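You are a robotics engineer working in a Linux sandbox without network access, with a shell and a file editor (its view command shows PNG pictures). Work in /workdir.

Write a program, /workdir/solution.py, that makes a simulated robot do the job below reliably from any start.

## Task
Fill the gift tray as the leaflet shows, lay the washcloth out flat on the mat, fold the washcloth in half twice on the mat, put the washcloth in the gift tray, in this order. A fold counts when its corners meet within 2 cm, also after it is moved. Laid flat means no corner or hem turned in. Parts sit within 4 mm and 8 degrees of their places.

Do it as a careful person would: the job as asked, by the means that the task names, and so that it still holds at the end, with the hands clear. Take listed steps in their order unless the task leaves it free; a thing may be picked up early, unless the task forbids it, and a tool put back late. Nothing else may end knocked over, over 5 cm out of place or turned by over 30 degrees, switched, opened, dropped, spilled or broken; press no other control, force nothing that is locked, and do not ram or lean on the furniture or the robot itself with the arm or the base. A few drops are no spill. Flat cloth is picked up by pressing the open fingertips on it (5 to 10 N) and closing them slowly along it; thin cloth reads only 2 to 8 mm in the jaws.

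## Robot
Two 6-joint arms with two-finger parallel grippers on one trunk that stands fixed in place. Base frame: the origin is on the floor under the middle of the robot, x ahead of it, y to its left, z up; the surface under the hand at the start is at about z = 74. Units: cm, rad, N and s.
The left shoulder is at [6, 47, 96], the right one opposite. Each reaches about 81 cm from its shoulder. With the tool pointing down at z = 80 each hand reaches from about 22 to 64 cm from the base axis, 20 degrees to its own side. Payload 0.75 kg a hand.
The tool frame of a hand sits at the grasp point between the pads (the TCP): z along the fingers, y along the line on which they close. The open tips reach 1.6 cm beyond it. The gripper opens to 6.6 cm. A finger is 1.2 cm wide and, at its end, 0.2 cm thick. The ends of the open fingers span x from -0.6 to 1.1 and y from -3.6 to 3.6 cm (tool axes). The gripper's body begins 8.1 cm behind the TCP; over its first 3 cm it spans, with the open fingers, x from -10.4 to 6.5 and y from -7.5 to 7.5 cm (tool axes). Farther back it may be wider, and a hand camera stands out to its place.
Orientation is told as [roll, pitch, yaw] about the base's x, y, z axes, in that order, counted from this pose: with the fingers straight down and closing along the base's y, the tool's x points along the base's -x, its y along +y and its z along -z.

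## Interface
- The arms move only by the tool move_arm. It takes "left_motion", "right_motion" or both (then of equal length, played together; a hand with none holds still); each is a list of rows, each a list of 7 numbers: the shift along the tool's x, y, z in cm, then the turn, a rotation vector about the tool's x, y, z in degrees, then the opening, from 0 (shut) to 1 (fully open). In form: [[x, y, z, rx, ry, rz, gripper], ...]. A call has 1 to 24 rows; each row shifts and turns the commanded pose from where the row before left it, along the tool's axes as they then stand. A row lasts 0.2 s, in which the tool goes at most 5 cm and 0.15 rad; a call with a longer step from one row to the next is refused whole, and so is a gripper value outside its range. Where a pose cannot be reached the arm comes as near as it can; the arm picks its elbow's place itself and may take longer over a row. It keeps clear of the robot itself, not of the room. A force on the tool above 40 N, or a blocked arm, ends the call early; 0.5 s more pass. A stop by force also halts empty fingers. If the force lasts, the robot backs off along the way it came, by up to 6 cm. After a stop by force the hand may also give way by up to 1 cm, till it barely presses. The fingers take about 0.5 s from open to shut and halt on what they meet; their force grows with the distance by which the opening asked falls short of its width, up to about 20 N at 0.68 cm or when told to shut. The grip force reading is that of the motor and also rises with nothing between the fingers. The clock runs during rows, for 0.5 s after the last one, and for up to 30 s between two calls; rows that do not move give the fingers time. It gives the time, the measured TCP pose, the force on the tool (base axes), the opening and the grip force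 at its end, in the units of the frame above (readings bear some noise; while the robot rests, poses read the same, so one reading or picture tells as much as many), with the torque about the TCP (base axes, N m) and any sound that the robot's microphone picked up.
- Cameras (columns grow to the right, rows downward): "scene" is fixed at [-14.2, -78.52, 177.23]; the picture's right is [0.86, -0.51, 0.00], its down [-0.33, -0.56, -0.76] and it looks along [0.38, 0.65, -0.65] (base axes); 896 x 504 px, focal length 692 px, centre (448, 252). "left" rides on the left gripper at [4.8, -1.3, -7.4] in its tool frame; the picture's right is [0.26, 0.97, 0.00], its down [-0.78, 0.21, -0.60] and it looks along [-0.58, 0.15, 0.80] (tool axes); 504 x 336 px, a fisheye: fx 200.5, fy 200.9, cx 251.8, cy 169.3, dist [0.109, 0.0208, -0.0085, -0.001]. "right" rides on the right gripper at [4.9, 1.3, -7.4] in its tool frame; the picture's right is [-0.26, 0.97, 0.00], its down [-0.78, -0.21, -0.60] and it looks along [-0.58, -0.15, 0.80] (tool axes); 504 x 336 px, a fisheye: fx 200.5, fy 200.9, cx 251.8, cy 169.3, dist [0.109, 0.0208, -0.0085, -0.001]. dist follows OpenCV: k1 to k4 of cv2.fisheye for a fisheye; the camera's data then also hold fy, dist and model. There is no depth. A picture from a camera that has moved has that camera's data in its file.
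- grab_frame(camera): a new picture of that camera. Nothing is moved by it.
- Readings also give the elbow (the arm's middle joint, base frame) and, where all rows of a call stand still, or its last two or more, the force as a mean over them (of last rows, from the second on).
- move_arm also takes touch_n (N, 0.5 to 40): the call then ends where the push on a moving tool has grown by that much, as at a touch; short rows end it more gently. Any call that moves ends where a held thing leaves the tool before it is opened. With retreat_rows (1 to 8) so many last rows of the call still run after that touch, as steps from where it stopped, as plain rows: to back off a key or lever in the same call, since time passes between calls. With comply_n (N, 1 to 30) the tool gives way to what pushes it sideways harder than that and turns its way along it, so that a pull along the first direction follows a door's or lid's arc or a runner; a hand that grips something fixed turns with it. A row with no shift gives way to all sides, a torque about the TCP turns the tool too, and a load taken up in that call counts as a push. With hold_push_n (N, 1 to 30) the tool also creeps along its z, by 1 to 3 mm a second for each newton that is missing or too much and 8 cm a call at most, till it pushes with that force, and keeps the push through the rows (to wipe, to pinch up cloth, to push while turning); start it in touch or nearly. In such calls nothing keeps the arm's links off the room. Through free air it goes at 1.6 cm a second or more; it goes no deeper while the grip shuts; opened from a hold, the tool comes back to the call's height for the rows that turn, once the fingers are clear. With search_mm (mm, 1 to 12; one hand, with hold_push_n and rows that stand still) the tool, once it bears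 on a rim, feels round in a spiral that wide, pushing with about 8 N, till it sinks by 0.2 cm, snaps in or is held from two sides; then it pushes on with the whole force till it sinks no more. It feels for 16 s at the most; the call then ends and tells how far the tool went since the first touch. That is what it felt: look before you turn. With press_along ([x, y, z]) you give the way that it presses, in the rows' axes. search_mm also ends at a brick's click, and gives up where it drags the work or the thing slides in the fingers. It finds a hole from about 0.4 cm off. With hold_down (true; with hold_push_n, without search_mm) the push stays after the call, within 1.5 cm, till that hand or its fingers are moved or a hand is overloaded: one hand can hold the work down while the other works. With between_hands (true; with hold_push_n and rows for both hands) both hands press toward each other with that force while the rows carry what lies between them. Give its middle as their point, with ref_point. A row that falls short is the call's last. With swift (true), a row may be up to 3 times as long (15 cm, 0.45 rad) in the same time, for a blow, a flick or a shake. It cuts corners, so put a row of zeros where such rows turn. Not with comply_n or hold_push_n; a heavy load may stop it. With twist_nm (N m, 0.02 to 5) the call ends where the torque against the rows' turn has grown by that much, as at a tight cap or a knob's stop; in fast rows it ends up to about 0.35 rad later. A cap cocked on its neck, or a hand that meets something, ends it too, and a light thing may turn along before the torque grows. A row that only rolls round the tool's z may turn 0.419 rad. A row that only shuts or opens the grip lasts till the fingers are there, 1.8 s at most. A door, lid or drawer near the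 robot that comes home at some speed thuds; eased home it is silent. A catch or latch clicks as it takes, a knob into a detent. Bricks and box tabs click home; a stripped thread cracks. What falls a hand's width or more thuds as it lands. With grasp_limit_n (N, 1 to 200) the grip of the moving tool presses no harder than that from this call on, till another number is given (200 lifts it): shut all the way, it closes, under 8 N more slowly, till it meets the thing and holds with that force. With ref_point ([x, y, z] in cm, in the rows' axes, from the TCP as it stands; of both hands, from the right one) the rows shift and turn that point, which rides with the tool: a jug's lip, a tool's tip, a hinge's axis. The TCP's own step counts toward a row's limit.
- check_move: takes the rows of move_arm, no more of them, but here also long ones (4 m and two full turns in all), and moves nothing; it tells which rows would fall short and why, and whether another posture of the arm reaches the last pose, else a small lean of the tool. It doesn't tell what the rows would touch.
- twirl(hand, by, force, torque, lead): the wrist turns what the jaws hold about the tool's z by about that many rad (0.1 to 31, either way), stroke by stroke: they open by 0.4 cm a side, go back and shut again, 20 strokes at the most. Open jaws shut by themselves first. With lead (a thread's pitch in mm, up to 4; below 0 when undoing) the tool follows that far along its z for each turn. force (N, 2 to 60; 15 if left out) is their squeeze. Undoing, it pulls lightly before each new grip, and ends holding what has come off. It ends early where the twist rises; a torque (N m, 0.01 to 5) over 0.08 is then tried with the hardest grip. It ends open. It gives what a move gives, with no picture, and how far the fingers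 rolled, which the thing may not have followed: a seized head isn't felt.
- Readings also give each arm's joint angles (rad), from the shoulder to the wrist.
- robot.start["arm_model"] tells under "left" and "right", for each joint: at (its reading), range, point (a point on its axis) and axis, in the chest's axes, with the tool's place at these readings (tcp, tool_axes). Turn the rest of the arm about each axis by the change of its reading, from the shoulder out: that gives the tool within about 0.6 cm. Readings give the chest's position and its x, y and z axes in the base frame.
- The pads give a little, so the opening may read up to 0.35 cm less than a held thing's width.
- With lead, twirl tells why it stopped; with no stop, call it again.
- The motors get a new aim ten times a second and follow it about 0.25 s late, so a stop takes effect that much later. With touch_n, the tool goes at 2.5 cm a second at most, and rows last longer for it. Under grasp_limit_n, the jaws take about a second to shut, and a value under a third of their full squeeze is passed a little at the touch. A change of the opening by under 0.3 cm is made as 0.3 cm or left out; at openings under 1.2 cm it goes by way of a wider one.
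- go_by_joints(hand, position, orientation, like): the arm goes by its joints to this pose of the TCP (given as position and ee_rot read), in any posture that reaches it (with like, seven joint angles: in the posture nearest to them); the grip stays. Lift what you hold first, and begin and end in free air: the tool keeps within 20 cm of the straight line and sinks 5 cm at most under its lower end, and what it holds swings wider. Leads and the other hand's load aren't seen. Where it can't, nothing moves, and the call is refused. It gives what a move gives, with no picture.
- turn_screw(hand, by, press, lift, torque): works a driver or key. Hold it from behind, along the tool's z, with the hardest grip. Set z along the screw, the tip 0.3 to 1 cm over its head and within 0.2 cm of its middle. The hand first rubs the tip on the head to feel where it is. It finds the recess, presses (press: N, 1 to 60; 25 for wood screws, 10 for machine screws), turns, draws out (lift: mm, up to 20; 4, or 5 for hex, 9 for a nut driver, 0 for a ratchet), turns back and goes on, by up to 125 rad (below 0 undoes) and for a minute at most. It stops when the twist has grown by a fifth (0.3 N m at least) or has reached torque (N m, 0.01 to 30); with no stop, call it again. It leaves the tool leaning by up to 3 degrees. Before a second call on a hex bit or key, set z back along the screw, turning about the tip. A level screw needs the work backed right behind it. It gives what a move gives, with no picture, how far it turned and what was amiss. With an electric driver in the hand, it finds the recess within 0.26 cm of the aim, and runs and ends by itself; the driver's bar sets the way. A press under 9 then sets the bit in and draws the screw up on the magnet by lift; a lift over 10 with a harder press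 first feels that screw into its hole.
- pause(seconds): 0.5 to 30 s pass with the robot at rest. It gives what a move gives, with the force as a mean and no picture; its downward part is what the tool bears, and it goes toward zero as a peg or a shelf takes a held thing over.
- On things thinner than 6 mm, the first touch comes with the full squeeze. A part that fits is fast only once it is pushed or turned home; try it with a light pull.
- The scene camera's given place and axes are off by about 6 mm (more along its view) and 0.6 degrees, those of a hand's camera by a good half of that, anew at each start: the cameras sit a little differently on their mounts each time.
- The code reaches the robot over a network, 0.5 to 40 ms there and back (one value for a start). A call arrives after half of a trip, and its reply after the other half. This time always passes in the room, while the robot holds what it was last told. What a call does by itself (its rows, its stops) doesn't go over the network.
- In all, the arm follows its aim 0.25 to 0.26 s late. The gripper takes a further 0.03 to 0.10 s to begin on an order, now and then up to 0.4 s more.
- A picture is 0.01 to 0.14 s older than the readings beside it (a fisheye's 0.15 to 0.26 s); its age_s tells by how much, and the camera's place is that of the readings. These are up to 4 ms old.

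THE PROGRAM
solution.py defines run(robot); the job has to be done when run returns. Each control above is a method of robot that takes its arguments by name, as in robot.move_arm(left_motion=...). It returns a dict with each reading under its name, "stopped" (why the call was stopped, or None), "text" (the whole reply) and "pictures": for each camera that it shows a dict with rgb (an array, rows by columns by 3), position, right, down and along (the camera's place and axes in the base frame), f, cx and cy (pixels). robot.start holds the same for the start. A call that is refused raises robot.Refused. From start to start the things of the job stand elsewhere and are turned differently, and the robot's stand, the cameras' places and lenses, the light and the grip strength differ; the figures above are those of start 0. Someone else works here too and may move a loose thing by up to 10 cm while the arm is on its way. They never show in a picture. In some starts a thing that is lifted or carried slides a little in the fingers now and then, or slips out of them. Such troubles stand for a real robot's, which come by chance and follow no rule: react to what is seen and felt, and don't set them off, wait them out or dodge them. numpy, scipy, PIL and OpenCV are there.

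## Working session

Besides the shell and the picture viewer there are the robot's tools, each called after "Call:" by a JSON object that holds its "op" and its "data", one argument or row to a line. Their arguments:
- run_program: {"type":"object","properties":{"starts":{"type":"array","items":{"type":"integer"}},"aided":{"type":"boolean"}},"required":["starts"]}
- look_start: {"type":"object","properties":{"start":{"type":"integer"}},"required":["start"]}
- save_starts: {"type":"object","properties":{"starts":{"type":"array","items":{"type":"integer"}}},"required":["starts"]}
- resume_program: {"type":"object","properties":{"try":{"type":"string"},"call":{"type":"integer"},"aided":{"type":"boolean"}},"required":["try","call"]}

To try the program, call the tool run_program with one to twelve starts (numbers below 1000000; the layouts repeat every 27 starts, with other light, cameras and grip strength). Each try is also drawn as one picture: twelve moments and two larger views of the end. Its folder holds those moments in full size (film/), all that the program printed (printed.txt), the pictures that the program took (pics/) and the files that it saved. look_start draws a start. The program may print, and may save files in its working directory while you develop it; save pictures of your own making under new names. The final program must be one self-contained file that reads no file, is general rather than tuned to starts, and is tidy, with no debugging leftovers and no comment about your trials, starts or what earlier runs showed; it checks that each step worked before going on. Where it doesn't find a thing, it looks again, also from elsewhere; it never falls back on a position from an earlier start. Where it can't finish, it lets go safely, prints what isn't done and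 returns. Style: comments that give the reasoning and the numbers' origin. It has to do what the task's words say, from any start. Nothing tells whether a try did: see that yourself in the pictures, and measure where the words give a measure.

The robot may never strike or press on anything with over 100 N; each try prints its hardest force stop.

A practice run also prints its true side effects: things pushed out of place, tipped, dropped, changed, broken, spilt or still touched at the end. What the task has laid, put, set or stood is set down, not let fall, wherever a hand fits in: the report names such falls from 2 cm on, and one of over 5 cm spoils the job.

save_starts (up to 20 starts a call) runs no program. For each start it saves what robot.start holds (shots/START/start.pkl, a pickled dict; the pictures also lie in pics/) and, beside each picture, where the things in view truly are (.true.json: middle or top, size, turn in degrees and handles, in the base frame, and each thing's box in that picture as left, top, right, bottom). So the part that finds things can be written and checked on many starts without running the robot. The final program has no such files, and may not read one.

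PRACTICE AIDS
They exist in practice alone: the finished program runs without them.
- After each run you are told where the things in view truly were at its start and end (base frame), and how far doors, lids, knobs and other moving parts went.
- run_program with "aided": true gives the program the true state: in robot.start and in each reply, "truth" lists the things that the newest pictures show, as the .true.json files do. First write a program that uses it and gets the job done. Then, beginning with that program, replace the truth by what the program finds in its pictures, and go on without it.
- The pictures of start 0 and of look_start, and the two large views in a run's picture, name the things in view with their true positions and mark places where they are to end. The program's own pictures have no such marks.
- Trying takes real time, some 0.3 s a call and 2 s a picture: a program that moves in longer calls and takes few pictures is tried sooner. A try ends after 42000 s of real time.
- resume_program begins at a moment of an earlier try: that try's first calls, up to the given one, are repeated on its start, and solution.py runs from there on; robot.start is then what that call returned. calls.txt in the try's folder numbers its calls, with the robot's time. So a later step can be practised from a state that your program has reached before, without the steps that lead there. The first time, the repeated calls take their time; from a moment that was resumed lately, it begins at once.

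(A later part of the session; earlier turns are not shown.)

```bash
cd /workdir && cat src/h_spread.py src/g_outline.py
```

```text
# ---------------------------------------------------------------------------
# Laying the cloth out flat
# ---------------------------------------------------------------------------

CLOTH_LAYER = 0.25   # one layer, as the jaws read it
HOVER = 11.0         # from this height the camera sees 4 cm round the fingertips' aim
PRESS = 0.8          # the arm gives by 1 cm to 8 N, so an aim this deep presses with 6 N
PINCH = 4.0          # the opening before a pinch; it takes up about half as much cloth


def tips_of(M):
    return apply(M, TIPS)


def level(v):
    return np.asarray(v) * (1, 1, 0)


class Pinch:
    """A way to pinch a tip: the hand's yaw and pose, and how far inside the tip it aims."""

    def __init__(self, tip, yaw, inset, tool, cost):
        self.tip, self.yaw, self.inset, self.tool, self.cost = tip, yaw, inset, tool, cost


class Spreader(Packer):
    """Cloth that hangs from two points has true corners lowest, and they come to lie
    free when it is laid down trailing. Hung from two neighbouring corners it is a flat
    sheet. So it is laid again and again, from the two tips that look most like these."""

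    def cloth_centre(self):
        """Where the flat cloth is to lie: wholly on the mat, and else between the arms
        and 42 cm ahead, so that its near corners are clear of the robot's plate."""
        x, y = self.mat[:2, 3]
        return np.array([np.clip(42, x - 2.8, x + 2.4), np.clip(0, y - 3, y + 3), MAT_TOP])

    def clear_of_things(self, M, opening):
        """Inside the tray, whose place is known to 1 mm, the fingers may come nearer to things."""
        margin = 0.25 if self.in_tray(tips_of(M)) else 0.8
        return not self.clashes(M, hand_solids(opening, margin), self.obstacles())

    def in_tray(self, points):
        return (np.abs(apply(inv(self.things[TRAY].pose), points) - CLOTH_PLACE)[..., :2] < 10).all()

    def hands_meet(self, tools):
        """Whether the hands come within 2 cm, along the line between them, if one or both go to new poses."""
        left, right = (tools.get(arm, arm.tool) for arm in self.arms)
        across = unit(level((left - right)[:3, 3]))
        return (apply(left, HAND_CORNERS) @ across).min() - (apply(right, HAND_CORNERS) @ across).max() < 2

    def go(self, paths, speed=25.0, **options):
        if not self.move_both(paths, speed, **options):
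            raise Lost("a hand was stopped on its way")

    # ---- looking

    def see_cloth(self):
        """Pictures of the cloth's last place, from more sides till all its outline is seen."""
        centre, views = np.r_[self.cloth_at[:2], MAT_TOP], []
        arms = [arm for arm in self.arms if arm.side * centre[1] > -22]
        for arm in self.arms:
            self.rise(arm)
            if arm not in arms:
                self.make_way(arm, pose(centre))
        for turn, ahead in ((90, 0), (0, -10), (0, 9)):
            poses = {arm: arm.viewing(centre + (ahead, 8 * arm.side * (len(arms) - 1), 0), 38, -arm.side * turn, 15, 7)
                     for arm in arms}
            poses = {arm: M for arm, M in poses.items() if M is not None}
            if poses:
                self.go({arm: [M] for arm, M in poses.items()}, openings={arm: FULL_OPEN for arm in poses})
                views += [self.look(arm) for arm in poses]
                outline = Outline(views, ((14, centre[1] - 32), (72, centre[1] + 32)))
                if len(views) > 1 and outline.real.all():
                    break
        return outline if views else None

    def find_cloth(self):
        """The cloth's outline. If it isn't where it was left, the whole table is searched."""
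        for turn in (0, 60, None):
            outline = self.see_cloth()
            # Even heaped or folded twice it covers some 200 square cm.
            if outline and outline.area > 100 and outline.real.mean() > 0.8:
                self.cloth_at = outline.middle
                return outline
            if turn is not None:
                self.cloth_at = Outline(self.survey(turn), self.area()).middle
        raise Trouble("the washcloth was not found")

    def on_mat(self, corners):
        return np.abs(apply(inv(self.mat), corners)[:, :2]).max() < MAT_HALF

    def lies_flat(self, outline):
        """A corner that is turned in strays from the square, and a hem shortens two sides."""
        corners, stray = outline.box()
        sides = norm(corners - np.roll(corners, 1, axis=0))
        say("flat?", sides, round(stray, 2), round(outline.area), corners[:, :2].ravel())
        return outline.real.mean() > 0.9 and stray < 0.9 and np.abs(sides - CLOTH_SIDE).max() < 1.2

    # ---- pinching

    def pinch_pose(self, arm, point, yaw, opening=PINCH):
        """The most upright pose with the fingertips on a point, or None. Both have to
        touch, so the hand may lean only about the line along which they close."""
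        for tilt in sorted(range(-42, 43, 6), key=abs):
            M = Grip(point + UP * 0.6 * abs(np.sin(np.radians(tilt))), yaw + 90, 0, opening, tilt).tool
            if arm.can(raised(M, -PRESS), self.above(arm, M)) and self.clear_of_things(raised(M, 0.4), opening):
                # The wrist needs some roll left for the moves that follow.
                return M if abs(arm.solve(M)[5]) < 2.75 else None
        return None

    @staticmethod
    def above(arm, M):
        return arm.leaning(backed(M, HOVER))

    def inside_tip(self, tip, inset):
        point = tip.point - inset * tip.outward
        return np.r_[point[:2], self.floor(point) + CLOTH_LAYER]

    def pinches(self, arm, tip):
        """The ways in which a hand can pinch a tip, best first. Closing along the tip's
        direction, one finger stays outside and the other draws the tip up between them.
        Closing across it, both have to stand on the cloth. After a miss they aim farther in."""
        found = []
        for turn in range(-180, 180, 30):
            across = abs(np.sin(np.radians(turn)))
            yaw, inset = bearing(tip.outward) + 90 + turn, 0.5 + 1.6 * across ** 2 + min(self.misses, 2)
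            M = self.pinch_pose(arm, self.inside_tip(tip, inset), yaw)
            if M is not None:
                yaw = arm.azimuth(tip.point) + wrap(yaw - arm.azimuth(tip.point))
                found.append(Pinch(tip, yaw, inset, M, 0.5 * across ** 2 + lean_of(M) / 120))
        return sorted(found, key=lambda pinch: pinch.cost)

    def press_and_close(self, targets, depth=PRESS):
        """Presses open fingertips on the cloth and shuts them; returns where they came down."""
        self.go({arm: [backed(M, 1.6)] for arm, M in targets.items()}, 15)
        self.go({arm: [backed(M, 0.9)] for arm, M in targets.items()}, 5)
        self.go({arm: [raised(M, -depth)] for arm, M in targets.items()}, 4, free=False)
        places = {arm: tips_of(arm.tool) for arm in targets}
        forces = [arm.force.copy() for arm in targets]
        self.grip(list(targets), 0)
        say("pinch", *[f"{arm.name} off {places[arm] - tips_of(M)} F {f} w {arm.width} lean {lean_of(M):.0f}" for (arm, M), f in zip(targets.items(), forces)])
        return places

    def take_tip(self, arm, pinch):
        """From above a tip: sees where it now is, and pinches it."""
        before = pinch.tip
        outline = Outline([self.look(arm)], (before.point[:2] - 11, before.point[:2] + 11))
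        # The other hand's pinch draws the cloth along by up to 4 cm. A mere hem is the last choice.
        found = [(norm(tip.point - before.point) + extra, tip) for extra, tips in ((0, outline.tips()), (3.5, outline.hems(0.6)))
                 for tip in tips if tip.outward @ before.outward > 0.5]
        distance, tip = min(found, key=lambda pair: pair[0], default=(np.inf, None))
        if distance > 5.5:
            raise Lost("the cloth's tip is no longer where it was")
        say("tip moved", (tip.point - before.point)[:2], np.round(tip.angles))
        M = self.pinch_pose(arm, self.inside_tip(tip, pinch.inset), pinch.yaw)
        if M is None:
            options = [option for option in self.pinches(arm, tip) if not self.hands_meet({arm: option.tool})]
            if not options:
                raise Lost("the cloth's tip is out of reach")
            M, pinch.yaw = options[0].tool, options[0].yaw
            self.go({arm: [self.above(arm, M)]})
        self.press_and_close({arm: M})
        if arm.width < CLOTH_LAYER / 2:
            self.misses += 1
            raise Lost(f"the {arm.name} hand missed the cloth")
        return tips_of(M)

    # ---- carrying

    @staticmethod
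    def carrying(arm, point, yaw):
        return arm.reaching(point, yaw, 0, TIPS)

    def lay_paths(self, holds, end, way, length, drag):
        """Paths that lay down cloth which hangs so long, with the hands ending round a point.
        `holds` gives each hand's offset and yaw. The hands advance by `drag` more than they sink,
        most of it while the lowest hem lands, so that it is swept back and not turned under."""
        steps = ((-length - drag, length + 2.5), (2.5 - length - drag / 3, length - 2.5), (-3, 3.2), (0, 1.0))
        return {arm: [self.carrying(arm, end + offset + along * way + height * UP, yaw) for along, height in steps]
                for arm, (offset, yaw) in holds.items()}

    def feasible(self, paths):
        return all(arm.can(*path) and all(self.clear_of_things(M, 3.0) for M in path[-2:]) for arm, path in paths.items())

    def release(self, arms, way=np.zeros(3), opening=3.0):
        """Opens the jaws and draws them off the way that the pinched part should fall."""
        self.grip(arms, opening)
        paths = {arm: [arm.leaning(shifted(arm.tool, way + height * UP), TIPS) for height in (2.5, 11)] for arm in arms}
        for arm, path in paths.items():
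            if not arm.can(*path):
                path[:] = [backed(arm.tool, distance) for distance in (2.5, 11)]
        self.move_both(paths, 12)

    def put_down(self):
        """After a mishap, lowers whatever cloth the hands hold before they let go."""
        arms = [arm for arm in self.arms if arm.opening == 0]
        holding = [arm for arm in arms if arm.width > CLOTH_LAYER / 2 and tips_of(arm.tool)[2] > MAT_TOP + 4]
        paths = {}
        for arm in holding:
            x, y = np.clip(tips_of(arm.tool)[:2], self.mat[:2, 3] - (8, 14), self.mat[:2, 3] + 14)
            paths[arm] = [self.carrying(arm, (x, y, MAT_TOP + 3), -arm.side * 45)]
        if paths:
            self.move_both(paths, 12)
        if arms:
            self.release(arms)

    # ---- laying it out with one hand

    def lane(self, arm):
        """Paths for trailing the cloth from one corner, 40 cm long, across free ground
        where both hands can reach it and as near to its place on the mat as that allows."""
        points, choices = self.obstacles()[::5, :2], []
        goal = self.cloth_centre()
        for x, y, turn in itertools.product((38, 41), np.arange(-12, 13, 3), (15, 30, 45)):
            way = heading(-arm.side * (90 + turn))
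            end = np.array([x, y, MAT_TOP]) + 19 * way
            # The cloth is narrow at the hand, and 12 cm to either side farther back.
            room = min(cdist([(end - back * way)[:2]], points).min() - width for back, width in ((0, 4), (15, 11), (27, 12), (39, 5)))
            choices.append((abs(y - goal[1] / 2) + turn / 10 + 3 * max(0.0, -room) + max(0.0, 31 - end[0]), len(choices), end, way))
        for _, _, end, way in sorted(choices):
            paths = self.lay_paths({arm: (0, -arm.side * 45)}, end, way, 37.5, 2)
            if self.feasible(paths):
                return paths, end, way
        raise Trouble("there is no room to lay the washcloth down")

    def lay_from_one(self, arm, pinch):
        paths, end, way = self.lane(arm)
        self.make_way(self.other(arm), pose((0, -arm.side * 30, 0)))
        self.go({arm: [self.above(arm, pinch.tool)]}, openings={arm: PINCH})
        point = self.take_tip(arm, pinch)
        # Straight up at first, so that the cloth is not dragged over its neighbours.
        self.go({arm: [self.carrying(arm, point + UP * height, pinch.yaw) for height in (3, 24)]}, 15)
        self.cloth_at, self.held = end - 19 * way, [end]
        self.go(paths, 16)
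        self.release([arm], way)

    # ---- laying it out with both hands

    def pair_score(self, outline, first, second):
        """How much two tips look like neighbouring corners that have not just been tried."""
        distance = norm(first.point - second.point)
        crooked = min(sum(outline.bulge(a.index, b.index)) for a, b in ((first, second), (second, first)))
        hem = np.exp(-((distance - 29) / 3) ** 2 - (crooked / 3.5) ** 2)
        tried = sum(any(norm(tip.point - point) < 6 for point in self.held) for tip in (first, second))
        return (first.squareness + second.squareness + hem - 0.08 * max(0.0, 25 - distance, distance - 31)
                - (0, 0.15, 1.5)[tried])

    def best_pair(self, outline, options):
        """Pinches for both hands, or None. The tips are to end side by side, and a hand that
        turns against that swing would leave a twist in the cloth."""
        best, chosen = 0.0, None
        pairs = [(self.pair_score(outline, left, right), left, right) for left, right in itertools.permutations(outline.tips(), 2)
                 if 19 < norm(left.point - right.point) < 38 and (left.point - right.point)[1] > -6]
        for score, left, right in sorted(pairs, key=lambda pair: -pair[0]):
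            swing = wrap(90 - bearing(left.point - right.point))
            if score <= best:
                break
            for pinches in itertools.product(options(self.left, left), options(self.right, right)):
                twists = sum(abs(pinch.yaw + swing + 90 * arm.side) > 90 for arm, pinch in zip(self.arms, pinches))
                value = score - sum(pinch.cost for pinch in pinches) / 2 - 0.25 * twists - abs(swing) / 400
                if value > best and not self.hands_meet({arm: pinch.tool for arm, pinch in zip(self.arms, pinches)}):
                    best, chosen = value, pinches
        say("pair", round(best, 2), *[f"{p.tip.point[:2]} sq {p.tip.squareness:.2f} cost {p.cost:.2f}" for p in chosen or ()])
        return chosen

    def abreast(self, middle, span, swing=0.0, yaws=None):
        """Both hands side by side round a point, their line turned by so many degrees."""
        return {arm: [self.carrying(arm, middle + arm.side * span / 2 * heading(90 + swing),
                                    yaws[arm] if yaws else -45 * arm.side)] for arm in self.arms}

    def span(self):
        return norm(tips_of(self.left.tool) - tips_of(self.right.tool))

    def stretch(self, middle, span):
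        """Draws the hands apart till they fall short by 0.8 cm, which takes 3 N."""
        while span < 33 and self.span() > span - 0.8:
            span = max(span + 2.0, 23.0)
            self.go(self.abreast(middle, span), 8, free=False)
            say("stretch", round(span, 1), round(self.span(), 2), self.left.force, self.right.force, self.left.width, self.right.width)
        return self.span() - 0.2

    def lay_from_two(self, pinches):
        pinches, points = dict(zip(self.arms, pinches)), {}
        self.go({arm: [self.above(arm, pinch.tool)] for arm, pinch in pinches.items()}, openings={arm: PINCH for arm in pinches})
        self.held = [pinch.tip.point for pinch in pinches.values()]
        # The tip that is harder to reach comes first, before it is drawn farther away.
        for arm, pinch in sorted(pinches.items(), key=lambda item: -lean_of(item[1].tool)):
            points[arm] = self.take_tip(arm, pinch)
            # A little slack lets the other pinch draw the cloth its way.
            slack = 1.2 * unit(pinches[self.other(arm)].tip.point - points[arm])
            self.go({arm: [self.carrying(arm, points[arm] + slack + 3 * UP, pinch.yaw)]}, 10)
        line = level(points[self.left] - points[self.right])
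        centre, span, swing = self.cloth_centre(), norm(line) - 1.2, wrap(bearing(line) - 90)
        start, top = sum(points.values()) / 2, centre + (-18, 0, 34)
        halfway = self.abreast((start + top) / 2 + 4 * UP, span, swing / 2,
                               {arm: (pinch.yaw - 45 * arm.side) / 2 for arm, pinch in pinches.items()})
        self.go({arm: halfway[arm] + path for arm, path in self.abreast(top, min(span, 33)).items()}, 16)
        span = self.stretch(top, min(span, 33))
        way = np.array([1.0, 0.0, 0.0])
        holds = {arm: (arm.side * span / 2 * heading(90), -45 * arm.side) for arm in self.arms}
        # The pinches have taken up 2.4 cm of the cloth.
        length = CLOTH_SIDE - 2.4
        end = centre + (length - CLOTH_SIDE / 2) * way
        self.cloth_at, self.held = centre, [end + offset + 2 * way for offset, _ in holds.values()]
        self.go(self.lay_paths(holds, end, way, length, 5), 14, free=False)
        self.release(self.arms, way)

    def lay_again(self, outline, afresh):
        """Lays the cloth down anew: from two tips if there are two, or else from one.
        `afresh` asks for one that is no corner, since cloth that hangs from there opens."""
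        known = {}

        def options(arm, tip):
            if (arm, tip.index) not in known:
                known[arm, tip.index] = self.pinches(arm, tip)
            return known[arm, tip.index]

        pair = None if afresh else self.best_pair(outline, options)
        if pair:
            return self.lay_from_two(pair)
        tips = outline.tips() + outline.hems(8)
        for tip in sorted(tips, key=lambda tip: self.chance.uniform(0, 0.3 + self.misses) + tip.squareness * (1 if afresh else -1)):
            for arm in sorted(self.arms, key=lambda arm: -arm.side * tip.point[1]):
                if options(arm, tip):
                    say("one hand", arm.name, tip.point[:2], round(tip.squareness, 2))
                    return self.lay_from_one(arm, options(arm, tip)[0])
        raise Trouble("the washcloth lies out of reach")


# ---------------------------------------------------------------------------
# The cloth as seen from above
# ---------------------------------------------------------------------------

CLOTH_SIDE = 29.7   # measured on the flat cloth
CELL = 0.2          # the size of a pixel on the table, seen from 40 cm


def cloth_hull(views, area):
    """Points that all pictures show as cloth: the room that it may take."""
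    layers = []
    for z in TABLE + np.array([0.5, 2.0, 3.5, 5.0]):
        grid = level_grid(*area, 1.0, z)
        seen, cloth = (sum(view.at(image(view), grid) for view in views) for image in
                       (lambda view: view.clear, lambda view: view.mask("cloth")))
        layers.append(grid[(seen > 1.5) & (cloth > 0.7 * seen)])
    return np.vstack(layers)


class Tip:
    """A convex corner of the outline: its number on the outline, its place, the
    direction in which it points and its angles (degrees) at 2.5 and 6 cm from it."""

    def __init__(self, index, point, outward, angles):
        self.index, self.point, self.outward, self.angles = index, point, outward, angles
        # A true corner of the cloth is square at both distances.
        self.squareness = np.exp(-np.sum(((np.array(angles) - 90) / (28, 35)) ** 2))


class Outline:
    """The largest patch of a level plane that no picture shows as anything but cloth.
    A part that stands up hides ground from one side only, so two sides give its footprint."""

    def __init__(self, views, area, z=MAT_TOP + 0.25, cell=CELL):
        grid = level_grid(*area, cell, z)
        shown = np.array([view.at(view.clear, grid) > 0.99 for view in views])
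        cloth = np.where(shown, [view.at(view.mask("cloth"), grid) for view in views], 1.0).min(0)
        seen = shown.any(0)
        patch = cv2.morphologyEx(np.uint8((cloth > 0.5) & seen), cv2.MORPH_CLOSE, disc(2))
        patch = cv2.morphologyEx(patch, cv2.MORPH_OPEN, disc(1))
        contours = cv2.findContours(patch, cv2.RETR_EXTERNAL, cv2.CHAIN_APPROX_NONE)[0]
        contour = max(contours, key=cv2.contourArea, default=np.zeros((1, 1, 2), np.int32))
        self.area = cv2.contourArea(contour) * cell ** 2
        columns, rows = contour[:, 0].T
        # Evenly spaced points, anticlockwise, and whether the pictures show what lies beyond each.
        points = gaussian_filter1d(grid[rows, columns], 1.2, axis=0, mode="wrap")
        lengths = np.cumsum(norm(points - np.roll(points, 1, axis=0)))
        marks = np.arange(0, lengths[-1] + 1e-9, CELL)
        self.points = np.array([np.interp(marks, lengths, axis) for axis in points.T]).T
        open_view = cv2.erode(np.uint8(seen), disc(2), borderValue=0)
        self.real = np.interp(marks, lengths, open_view[rows, columns]) > 0.99
        self.middle = self.points.mean(0)

    def angles(self, distance):
        """The inner angle at each point, between the points so far before and after it."""
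        before, after = (np.roll(self.points, int(way * distance / CELL), axis=0) - self.points for way in (1, -1))
        return np.degrees(np.arctan2(np.cross(after, before)[:, 2], (before * after).sum(1))) % 360, unit(unit(before) + unit(after))

    def tips(self):
        (near, inward), (far, _) = self.angles(2.5), self.angles(6.0)
        span = int(2.5 / CELL)
        sharpest = minimum_filter1d(near, 2 * span + 1, mode="wrap")
        whole = minimum_filter1d(self.real, 2 * span + 1, mode="wrap")
        return [Tip(k, self.points[k], -inward[k], (near[k], far[k]))
                for k in np.flatnonzero((near == sharpest) & (near < 140) & whole)]

    def hems(self, step):
        """Points at even steps along the outline, as tips that are not square at all."""
        along = unit(np.roll(self.points, -8, axis=0) - np.roll(self.points, 8, axis=0))
        return [Tip(k, self.points[k], np.cross(along[k], UP), (180, 180))
                for k in range(0, len(self.points), int(step / CELL)) if self.real[k]]

    def bulge(self, first, second):
        """How far the outline stands out, and in, from the straight line between two of
        its points, going anticlockwise from the first."""
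        part = np.roll(self.points, -first, axis=0)[:(second - first) % len(self.points) + 1]
        beside = np.cross(part - part[0], unit(part[-1] - part[0]))[:, 2]
        return beside.max(), -beside.min()

    def chord(self, outward, length):
        """The middle of the foremost line across a corner that is so long, and how far
        behind the corner's tip it lies: half its length, if the corner is square and single."""
        aside = np.cross(UP, outward)
        points = self.points[np.argsort(-self.points @ outward)]
        low, high = np.minimum.accumulate(points @ aside), np.maximum.accumulate(points @ aside)
        k = np.argmax(high - low >= length)
        return points[k] + ((low[k] + high[k]) / 2 - points[k] @ aside) * aside, (points[0] - points[k]) @ outward

    def box(self):
        """The corners of the four-sided figure whose sides fit the outline, anticlockwise,
        and the farthest that the outline strays from it."""
        corners = cv2.boxPoints(cv2.minAreaRect(np.float32(self.points[:, :2]))).astype(float)
        corners = corners[np.argsort([bearing(corner - corners.mean(0)) for corner in corners])]
        points = self.points[:, :2]
        for _ in range(3):
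            along = unit(np.roll(corners, -1, axis=0) - corners)
            normals = np.c_[along[:, 1], -along[:, 0]]
            beside = points @ normals.T - (corners * normals).sum(1)
            lines = []
            for side in range(4):
                own = points[(beside.argmax(1) == side) & self.real]
                own = own if len(own) > 5 else corners[[side, (side + 1) % 4]]
                dx, dy, x, y = cv2.fitLine(np.float32(own), cv2.DIST_HUBER, 0.3, 0.01, 0.01).ravel()
                lines.append(np.cross([x, y, 1.0], [x + dx, y + dy, 1.0]))
            crossings = np.cross(np.roll(lines, 1, axis=0), lines)
            corners = crossings[:, :2] / np.where(np.abs(crossings[:, 2:]) < 1e-6, 1e-6, crossings[:, 2:])
        stray = max(np.abs(beside.max(1)).max(), cdist(corners, points).min(1).max() - 0.4)
        return np.c_[corners, np.full(4, self.points[0, 2])], stray
```

```bash
cd /workdir && cat src/e_bench.py
```

```text
# ---------------------------------------------------------------------------
# Looking for things, moving among them, taking them and setting them down
# ---------------------------------------------------------------------------

def hand_solids(width, margin):
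    """Fingers and body of a hand; the camera stands out at the body's front."""
    return finger_solids(width, margin) + [
        box_solid((-10.4 - margin, -7.5 - margin, -25), (6.5 + margin, 7.5 + margin, -8.1 + margin)),
        box_solid((2, -3.5, -12), (7.0 + margin, 3.5, -6.5 + margin))]


def inside(points, solids):
    return np.any([(points @ solid[:, :3].T <= solid[:, 3]).all(-1) for solid in solids], axis=0)


def backed(M, distance):
    return M @ pose((0, 0, -distance))


class Grip:
    """A way to hold a thing: a point between the fingertips in its frame, the
    direction (yaw) in which the jaws close, what they then read and how far they open
    before, a tilt about the line of closing, and how far the tips reach past the point."""

    def __init__(self, point, closing, width, opening, tilt=0.0, bite=0.0):
        R = rot(np.radians(tilt) * heading(closing)) @ spin(closing - 90) @ DOWN_AXES
        self.tool = pose(point - R @ (TIPS - UP * bite), R)
        self.width, self.opening, self.cost = width, opening, 0.0


# For each shape, best first: the height of the fingertips above its foot, the
# direction of closing, its width there and the opening. In its place the insert
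# stands 1.1 cm above the rim, and the gifts have neighbours along x, but for the
# soap, which has the card along y. The tips end 1.3 cm or more above the insert.
GRIPS = {INSERT: [(2.1, 90, 5.8, 6.6)], REST: [(0.9, 90, 3.2, 5.0)],
         CARD: [(3.4, 90, 0.25, 3.0), (4.6, 0, 6.0, 6.6)], SOAP: [(2.9, 0, 6.0, 6.6), (2.9, 90, 2.2, 4.2)],
         CANDLE: [(2.9, 90, 4.2, 6.2)], BOTTLE: [(3.3, 90, 3.2, 5.2)], BALM: [(3.6, 90, 1.7, 3.8)]}


def grips(shape, places):
    """The grips with level jaws and fingers from above at all of a thing's places,
    the most upright first. Past 50 degrees the hand's body would touch the table."""
    found = []
    for rank, (height, closing, width, opening) in enumerate(GRIPS[shape]):
        # On a thing that lies, the tips reach past its middle as far as the table allows.
        room = apply(places[0], UP * height)[2] - apply(places[0], shape.points)[:, 2].min()
        for flip, tilt in itertools.product((0, 180), range(-90, 91, 5)):
            lean = lean_of(places[0] @ Grip(UP * height, closing + flip, width, opening, tilt).tool)
            bite = min(0.9, room - 0.15 - np.sin(np.radians(lean))) * (lean_of(places[0]) > 45)
            grip = Grip(UP * height, closing + flip, width, opening, tilt, max(0.0, bite))
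            tools = [place @ grip.tool for place in places]
            grip.cost = max(map(lean_of, tools)) / 10 + 10 * rank
            if all(M[2, 2] < 0 and lean_of(M) <= 51 and abs(M[2, 1]) < 0.4 for M in tools):
                found.append(grip)
    return sorted(found, key=lambda grip: grip.cost)


# The arm strays by 2 to 3 mm even on a short way, and the seats leave 1.5 to 2 mm
# in all. So a part comes in tilted and short of its seat: its low side dips in,
# meets the far wall and draws the light tray along, till the high side drops in too.
# The slopes along x and y (degrees) are about two thirds of those that would jam.
ENTRY_SLOPES = {INSERT: (3, 4.5), CARD: (6, 12), SOAP: (7, 7), CANDLE: (10, 10), BOTTLE: (13, 13), BALM: (18, 18)}
ENTRY_SHORT, ENTRY_PAST = 0.28, 0.2


class Entry:
    """A sweep of a part over its seat in a level direction, in the axes of the seat's rim."""

    def __init__(self, shape, way):
        self.way = np.sign(way) if shape.period else unit(way)
        self.slope = np.radians(ENTRY_SLOPES[shape]) * self.way[:2]
        self.start = -ENTRY_SHORT * self.way
        dips = np.abs(self.slope) * shape.size[:2] / 2
        # A block goes across first, so that its long sides guide it while it goes along.
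        self.legs = [self.way * (0, 1, 0), self.way * (1, 0, 0)] if shape.period else [self.way]
        # The height of the foot's middle when it lands, and of its high side above that.
        self.landing, self.dip = (dips[0] - dips[1], dips[0]) if shape.period else (0.0, norm(dips))

    def at(self, place, z, shares=(1, 1)):
        return pose(place * (1, 1, 0) + UP * z, rot(np.cross(UP, np.r_[self.slope * shares, 0])))


# The share of a thing's edge points that a true fit has at least, where it is not 0.45.
LEAST_SHARE = {TRAY: 0.3, CARD: 0.3, INSERT: 0.55}


class Bench(Body):
    """The robot with what it knows of its table."""

    def __init__(self, robot):
        super().__init__(robot)
        self.things = {shape: Thing(shape) for shape in (TRAY, INSERT, REST, CARD, SOAP, CANDLE, BOTTLE, BALM)}
        self.mat = None
        self.cloth_points = np.zeros((0, 3))

    def known(self, *but):
        return [thing for thing in self.things.values() if thing.offset is not None and thing not in but]

    def load(self, arm):
        return [thing for thing in self.known() if thing.rides_on(arm)]

    def floor(self, point):
        on_mat = np.abs(apply(inv(self.mat), point)[:2]).max() < MAT_HALF
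        return MAT_TOP if on_mat else TABLE

    def other(self, arm):
        return self.right if arm is self.left else self.left

    def nearest(self, point):
        return self.left if point[1] > 0 else self.right

    # ---- moving

    def obstacles(self, *but):
        return np.vstack([np.zeros((0, 3))] + [thing.points for thing in self.known(*but)])

    @staticmethod
    def clashes(M, solids, points):
        """Whether solids in the tool frame would hold any of the points at the pose M."""
        return inside(apply(inv(M), points[norm(points - M[:3, 3]) < 22]), solids).any()

    def solids(self, arm, width, margin):
        """The hand and a box round each thing that it carries, in the tool frame."""
        solids = hand_solids(width, margin)
        for thing in self.load(arm):
            to_thing = inv(thing.pose) @ arm.tool
            box = box_solid(thing.shape.low - margin, thing.shape.high + margin)
            solids.append(np.c_[box[:, :3] @ to_thing[:3, :3], box[:, 3] - box[:, :3] @ to_thing[:3, 3]])
        return solids

    def move(self, arm, *path, **options):
        arrived = super().move(arm, *path, **options)
        self.check_hold(arm)
        return arrived

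    def travel(self, arm, goal, opening=None, speed=25.0):
        """Goes up, across and down to a pose. A load goes no higher than it takes to
        clear the things on the way: what slips from a low hand does not fall far."""
        self.make_way(self.other(arm), goal)
        load, start = self.load(arm), arm.tool
        solids = self.solids(arm, max(arm.width, opening or 0), 0.8)
        points = np.vstack([self.obstacles(*load), self.cloth_points])
        lowest = min(start[2, 3], goal[2, 3]) if load else TABLE + 12
        for z in lowest + np.arange(0, 24):
            ends = [M if z <= M[2, 3] else arm.leaning(raised(M, z - M[2, 3])) for M in (start, goal)]
            joints = [arm.solve(M, WRIST_REACH + 0.7) for M in ends]
            if any(q is None for q in joints):
                continue
            way = [pose(ends[0][:3, 3] + share * (ends[1] - ends[0])[:3, 3],
                        arm.true(joints[0] + share * (joints[1] - joints[0]))[:3, :3])
                   for share in np.linspace(0, 1, 24)[1:-1]]
            # Under way the arm sags by up to 1.5 cm more than where it comes to rest.
            sags = [min(1.5, *(norm((M - end)[:2, 3]) / 3 for end in ends)) for M in way]
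            if not any(self.clashes(raised(M, -sag), solids, points) or arm.meets_plate(M) for M, sag in zip(way, sags)):
                break
        path = [M for M, plain in zip(ends, (start, goal)) if M is not plain] + [goal]
        if not self.move(arm, *path, speed=speed, opening=opening):
            raise Lost(f"the {arm.name} hand was stopped on its way")

    def parking(self, arm):
        return arm.reaching((30, arm.side * 38, 102), -arm.side * 50, 10)

    def rise(self, arm):
        """Lifts a low hand straight up, clear of all that stands on the table."""
        above = arm.leaning(raised(arm.tool, TABLE + 13 - arm.tool[2, 3]))
        if arm.tool[2, 3] < TABLE + 11.5 and arm.can(above):
            self.move(arm, above)

    def make_way(self, arm, goal):
        """Parks an empty hand if it is within 32 cm of where the other one is going."""
        near = arm.side * (arm.tool[1, 3] - goal[1, 3]) < 32
        if near and not self.load(arm) and norm(arm.tool[:3, 3] - self.parking(arm)[:3, 3]) > 3:
            self.rise(arm)
            self.move(arm, self.parking(arm), speed=25)

    # ---- looking

    def area(self):
        """The table within reach; it ends 70 cm either side of the mat."""
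        middle = self.mat[1, 3]
        return (19, max(-72, middle - 66)), (68, min(60, middle + 66))

    def survey(self, turn=0.0):
        """Pictures of the whole table from three distances a side. A loaded hand stays."""
        arms = [arm for arm in self.arms if not self.load(arm)]
        views = [self.look(arm) for arm in self.arms if arm not in arms]
        for arm in arms:
            self.rise(arm)
        for x, z, tilt in ((26, 103, 0), (37, 104, 4), (45, 102, 16)):
            paths = {arm: [arm.reaching((x, arm.side * (31 - turn / 3), z), -arm.side * turn, tilt)] for arm in arms}
            self.move_both(paths, 25, {arm: FULL_OPEN for arm in arms})
            views += [self.look(arm) for arm in arms]
        return views

    def views_of(self, arm, point, distance):
        """Pictures of a place from two sides, for depth."""
        views = []
        for turn, ahead in ((-35, 0), (35, 14)):
            M = arm.viewing(point, distance, arm.azimuth(point) + turn, 0, ahead)
            if M is not None:
                aside = shifted(M, heading(arm.azimuth(point) + 90) * turn * distance / 130)
                self.travel(arm, aside if arm.can(aside) else M, FULL_OPEN)
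                views.append(self.look(arm))
        return views

    def spot(self, thing, views, area):
        """Searches pictures for a thing; True if it is there."""
        floors = [TABLE + 0.25]
        insert = self.things[INSERT]
        if thing.shape in POCKETS and insert.carrier is self.things[TRAY]:
            floors += [insert.pose[2, 3] + INSERT_TOP - depth for depth in (0, POCKET_DEPTH)]
        if thing.shape is CARD:
            floors.append(TABLE + 0.9)   # in its rest
        riders = [other for other in self.known() if other.rides_on(thing)]
        last, seat = None if thing.offset is None else thing.pose, None
        host = self.things[TRAY] if thing is insert else insert
        if thing.shape in SEATS and last is not None and host.rides_on(self.things[TRAY]) | (thing is insert):
            seat = host.pose @ SEATS[thing.shape]
            seat = seat if norm((seat - last)[:2, 3]) < 3 else None
        M = search(thing.shape, views, self.known(thing, *riders), area, floors, last, seat)
        if M is None:
            return False
        if thing.offset is not None and thing.shape.period < 360 and M[2, 2] > 0.9:
            # Of the turns that look alike, the one nearest to the last known is meant.
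            change = yaw_of(thing.pose) - yaw_of(M)
            M = M @ upright(0, 0, 0, change - (wrap(change, 180) if thing.shape.period else 0))
        support = self.support(thing, M)
        if lean_of(M) > 60:   # the pictures tell the height of a lying thing less well than its floor does
            floor = support.pose[2, 3] + TRAY_FLOOR if support else self.floor(M[:3, 3])
            M = raised(M, max(0.0, floor - apply(M, thing.shape.points)[:, 2].min()))
        thing.settle(M, support)
        if thing.shape is TRAY and insert.seated:
            any(self.refit(insert, view) for view in views)
        return True

    def support(self, thing, M):
        """The thing that another one stands in, if any."""
        for shape in (INSERT, REST, TRAY) if thing.shape in POCKETS else (TRAY,) if thing.shape is INSERT else ():
            host = self.things[shape]
            if host.offset is not None and (np.abs(apply(inv(host.pose), M[:3, 3])[:2]) < shape.size[:2] / 2).all():
                return host
        return None

    def find(self, thing, places=()):
        """Looks for a thing round its last place, or closely at other likely places,
        and then over the whole table, twice."""
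        low, high = self.area()
        spots = [] if thing.offset is None else [(thing.middle, 30), (thing.middle, 19)]
        for place, distance in spots + [(place, 19) for place in places]:
            place = np.r_[place[:2], TABLE + 2]
            arm = self.nearest(place)
            if self.load(arm):   # the other hand looks across, from well away
                arm, distance = self.other(arm), distance + 22
            views = self.views_of(arm, place, distance)
            if views and self.spot(thing, views, (np.maximum(place[:2] - 16, low), np.minimum(place[:2] + 16, high))):
                return
        for turn in (0, 60):
            if self.spot(thing, self.survey(turn), (low, high)):
                return
        raise Trouble(f"the {thing.name} was not found")

    def refit(self, thing, view, swivels=()):
        """Corrects a thing's pose by a close picture; False if it is not about there.
        A held thing is also tried as if it had swivelled in the jaws by so many degrees."""
        if thing.shape is CARD and isinstance(thing.carrier, Thing):
            thing = thing.carrier   # seen from above, a standing card is a mere line
        held = isinstance(thing.carrier, Arm)
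        spread, axes = (HELD, view.tool) if held else (RESTING, None)
        reaches = (5.0, 11.0, 25.0)
        if thing.shape is TRAY:
            # From close by its pale, parallel edges are mistaken for one another, and
            # the pictures that found it are better. This one only confirms them.
            spread, reaches = np.array(RESTING) / 25, (3.5,)
        fits = []
        while len(fits) < len(reaches) and not any(fit[1] > 0.75 for fit in fits):
            fits.append(fit_shape(thing.shape, thing.pose, [view], self.known(thing), reaches[len(fits)], spread, axes))
        M, share, count = max(fits, key=lambda fit: fit[1])
        for swivel in swivels:
            guess = view.tool @ pose(R=rot([0, np.radians(swivel), 0])) @ thing.offset
            fit = fit_shape(thing.shape, guess, [view], self.known(thing), 14.0, spread, axes)
            if fit[1] > share + 0.08:
                M, share, count = fit
        say("refit", thing.name, "held" * held, to_six(inv(thing.pose) @ M) * [1, 1, 1, 57, 57, 57], round(share, 2), count)
        if share < LEAST_SHARE.get(thing.shape, 0.45) or count < 20:
            return False
        if thing.shape is INSERT and thing.seated:
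            # The insert is a close fit in the tray and far easier to see, so it places both.
            tray = M @ inv(BAY)
            thing.carrier.settle(upright(*tray[:2, 3], M[2, 3] - TRAY_FLOOR, yaw_of(tray)), None)
        else:
            thing.settle(M, thing.carrier)
        return True

    # ---- taking and setting down

    def riders(self, thing):
        return [other for other in self.known() if other.rides_on(thing)]

    def top(self, thing):
        return max(other.points[:, 2].max() for other in [thing] + self.riders(thing))

    def best_grip(self, arm, thing, *places):
        """The cheapest grip that suits all the places, or None. Leaning costs, and so
        does a wrist near the end of its roll, which leaves no room to correct."""
        points, best = self.obstacles(thing, *self.riders(thing)), None
        for grip in grips(thing.shape, places):
            tools = [place @ grip.tool for place in places]
            if best and grip.cost >= best.cost:
                break
            if not all(arm.can(M, backed(M, 4)) for M in tools):
                continue
            if any(self.clashes(M, hand_solids(grip.opening if M is tools[0] else grip.width + 0.8, 0.1), points)
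                   for M in tools):
                continue
            roll = max(abs(arm.solve(M)[5]) for M in tools)
            grip.cost += roll / 10 + 10 * max(0.0, roll - 2.7)
            if not best or grip.cost < best.cost:
                best = grip
        return best

    def check_hold(self, arm):
        """Raises Lost if the thing in a hand has slipped out: the jaws have closed."""
        for thing in self.load(arm):
            if thing.carrier is arm and arm.width < 0.5 * thing.held_width:
                thing.settle(thing.pose, None)
                raise Lost(f"the {thing.name} slipped out of the {arm.name} hand")

    def close_on(self, arm, thing, grip, limit=200):
        """Brings the jaws round a thing and shuts them. Returns the tool's target."""
        depth = self.top(thing) - apply(thing.pose @ grip.tool, TIPS)[2]
        self.travel(arm, arm.leaning(backed(thing.pose @ grip.tool, depth + 2.5)), grip.opening)
        # The last look comes as late as it can, for the thing may have been moved.
        if not self.refit(thing, self.look(arm)):
            raise Lost(f"the {thing.name} is no longer where it was")
        target = thing.pose @ grip.tool
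        self.move(arm, backed(target, depth + 0.7), speed=10)
        self.creep(arm, backed(target, depth + 0.5), TIPS, 0.15, 2)
        self.move(arm, target, speed=3, free=False, touch_n=20)
        say("take", thing.name, apply(inv(target), apply(arm.tool, TIPS)) - TIPS, arm.force)
        if (inv(target) @ arm.tool)[2, 3] > -0.6:
            self.grip(arm, 0, limit)
            say("width", arm.width, arm.squeeze)
            # The pads give by up to 0.35 cm.
            if max(grip.width - 0.5, grip.width / 3) < arm.width < grip.width + 0.25:
                return target
            self.grip(arm, grip.opening)
        self.move(arm, backed(target, depth + 2.0), speed=10)
        raise Lost(f"the {arm.name} hand missed the {thing.name}")

    def take(self, arm, thing, goal):
        """Grips a thing so that it can be set down at the goal, and lifts it clear."""
        grip = self.best_grip(arm, thing, thing.pose, goal)
        if grip is None:
            raise Lost(f"the {arm.name} hand has no grip on the {thing.name}")
        target = self.close_on(arm, thing, grip)
        # A thing that stands in a seat must leave it straight up.
        lift = 2.4 if thing.carrier in (self.things[REST], self.things[INSERT]) else 1.5
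        # Closing centres the thing between the pads, and squares it to them.
        slide = (inv(arm.tool) @ target)[:3, 3] * (1, 0, 1)
        thing.settle(arm.tool @ pose(slide) @ inv(grip.tool), arm)
        thing.held_width = arm.width
        self.move(arm, raised(target, lift), speed=8)

    def let_go(self, arm, thing, carrier):
        """Opens the jaws by no more than neighbours allow, and backs off."""
        thing.settle(thing.pose, carrier)
        self.grip(arm, min(arm.width + 1.4, FULL_OPEN))
        self.move(arm, arm.leaning(backed(arm.tool, self.top(thing) - apply(arm.tool, TIPS)[2] + 2.5)), speed=12)

    def hover(self, arm, thing, goal):
        """Carries a thing to a pose and sees how it now sits in the jaws."""
        self.travel(arm, goal @ inv(thing.offset), speed=18)
        view = self.look(arm)
        self.check_hold(arm)
        self.refit(thing, view)
        return view

    def set_down(self, arm, thing, goal):
        self.hover(arm, thing, raised(goal, 1.5))
        self.move(arm, raised(goal, -0.25) @ inv(thing.offset), speed=6, free=False)
        say("set down", thing.name, to_six(inv(goal) @ thing.pose), arm.force)
        self.let_go(arm, thing, None)
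        thing.settle(shifted(goal, (thing.pose - goal)[:3, 3] * (1, 1, 0)), None)

    def lookout(self, arm, thing, host, mouth):
        """A place near a seat's mouth from where the held thing leaves edges of the
        host in view, both lengthwise and across. Near and low places are preferred."""
        solids, points = self.solids(arm, arm.width, 0.6), self.obstacles(thing)
        stand_in, choices = Thing(thing.shape), [(0.0, (0, 0, 7))]
        for offset in itertools.product((0, -5, 5), (4, -4, 10), (2.5, 7)):
            stand_in.settle(mouth @ pose(offset), None)
            M = stand_in.pose @ inv(thing.offset)
            if arm.can(M) and not self.clashes(M, solids, points):
                edges = visible_edges(host.shape, host.pose, arm.view.moved_to(M), self.known(host, thing) + [stand_in])
                shown = min(45, *np.abs(edges[:, 3:5]).sum(0))
                choices.append((shown - norm(offset) / 2 - 2 * offset[2], offset))
        return mouth @ pose(max(choices)[1])

    def entries(self, arm, thing, host, mouth):
        """The sweeps that the arm can make without touching the parts nearby. It
        strays most along its reach, so those that go that way come first."""
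        inward = host.pose[:3, :3].T @ heading(arm.azimuth(mouth[:3, 3]) + 180) * (1, 1, 0)
        solids, points, found = hand_solids(arm.width, 0.15), self.obstacles(thing), []
        for turn in (0, 180, 90, 270):
            way = spin(turn) @ inward
            if thing.shape is INSERT:
                way[1] = 1.0   # toward the end wall, not the small stops
            entry = Entry(thing.shape, way)
            tools = [mouth @ M @ inv(thing.offset) for M in (entry.at(entry.start, 1.0), entry.at(0.4 * entry.way, -0.5))]
            if arm.can(*tools) and not any(self.clashes(M, solids, points) for M in tools):
                found.append(entry)
        return found

    def sweep(self, arm, thing, mouth, entry, depth):
        """Works a held part into its seat; True if it went all the way down."""
        def go(place, z, shares, speed=1.5):
            self.move(arm, mouth @ entry.at(place, z, shares) @ inv(thing.offset), speed=speed, free=False)
            say("sweep", np.r_[place[:2], z], to_six(inv(mouth) @ thing.pose) * [1, 1, 1, 57, 57, 57], arm.force)
            return (inv(mouth) @ thing.pose)[:3, 3]

        above = mouth @ entry.at(entry.start, entry.dip + 0.5) @ inv(thing.offset)
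        self.travel(arm, raised(above, 0.7), speed=12)
        self.move(arm, above, speed=4)
        self.creep(arm, above, thing.offset[:3, 3], 0.15, 2)
        say("way", entry.way)
        # The arm gives by 1 cm to 8 N, and a part that hangs by one end swivels in the jaws
        # from 5 N on. So the aim lies only 3 mm below the part, and runs ahead of it
        # till friction is overcome.
        aim, shares = entry.start, (1, 1)
        foot = go(aim, entry.landing - 0.3, shares, 2)
        rim = max(0.0, foot[2] - entry.landing)
        for leg in entry.legs:
            if leg is not entry.legs[0]:
                foot = go(aim + 0.2 * entry.legs[0], rim - entry.landing - 0.25, shares)
                aim, shares = foot + 0.1 * entry.legs[0], (1, 0)
            for lead in (0.3, 0.7, 1.1):
                aim = aim + leg * (ENTRY_PAST + lead - aim @ leg)
                foot = go(aim, max(foot[2] - 0.25, -0.7), shares)
                if foot @ leg > ENTRY_PAST - 0.05:
                    break
        # It keeps pushing on, tilted, till the high side is well below the rim.
        for z in (0.55, 0.85):
            aim = aim + 0.25 * entry.way
            foot = go(aim, rim - entry.dip - z, shares)
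            if foot[2] < rim - entry.dip - 0.25:
                foot = go(foot, min(foot[2] - 0.3, -1.1), (0, 0), 2)
                return go(foot, -depth - 0.4, (0, 0), 3)[2] < rim + 0.45 - depth
        return False

    def fit_in(self, arm, thing, host, seat, depth, tries):
        """Puts a held thing into its seat (a pose in the host), so deep below a rim.
        False if it would not go in; it is then still held."""
        def mouth():
            return host.pose @ raised(seat, depth)

        for attempt in range(tries):
            view = self.hover(arm, thing, self.lookout(arm, thing, host, mouth()))
            if not self.refit(host, view):
                self.find(self.things[TRAY])
                self.refit(host, self.hover(arm, thing, self.lookout(arm, thing, host, mouth())))
            entries = self.entries(arm, thing, host, mouth())
            if not entries:
                break
            if self.sweep(arm, thing, mouth(), entries[attempt % len(entries)], depth):
                # The tray has come along: the seat is where the part is.
                tray = self.things[TRAY]
                tray.settle(shifted(tray.pose, (thing.pose - host.pose @ seat)[:3, 3] * (1, 1, 0)), None)
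                self.let_go(arm, thing, host)
                thing.settle(host.pose @ seat, host)
                return True
            # It may have swivelled, so it comes out with room to spare and is looked at.
            height = mouth()[2, 3] + 1.0 + thing.shape.size[0] / 10 - thing.pose[2, 3]
            self.move(arm, arm.leaning(raised(arm.tool, height)), speed=6)
            self.refit(thing, self.look(arm), (-10, 10, -20, 20, -30, 30))
        return False

    def persist(self, thing, step, tries=5):
        """Runs a step on a thing; after a failed grasp it finds the thing and starts over."""
        for _ in range(tries):
            try:
                return step()
            except Lost as reason:
                say("LOST", reason)
                # It may have been moved along with what it stands in.
                tray, rest = self.things[TRAY], self.things[REST]
                if thing.rides_on(tray):
                    self.find(tray)
                sought = rest if thing.rides_on(rest) else thing
                if not isinstance(sought.carrier, Arm):
                    self.find(sought)
        raise Trouble(f"the {thing.name} could not be handled")
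```

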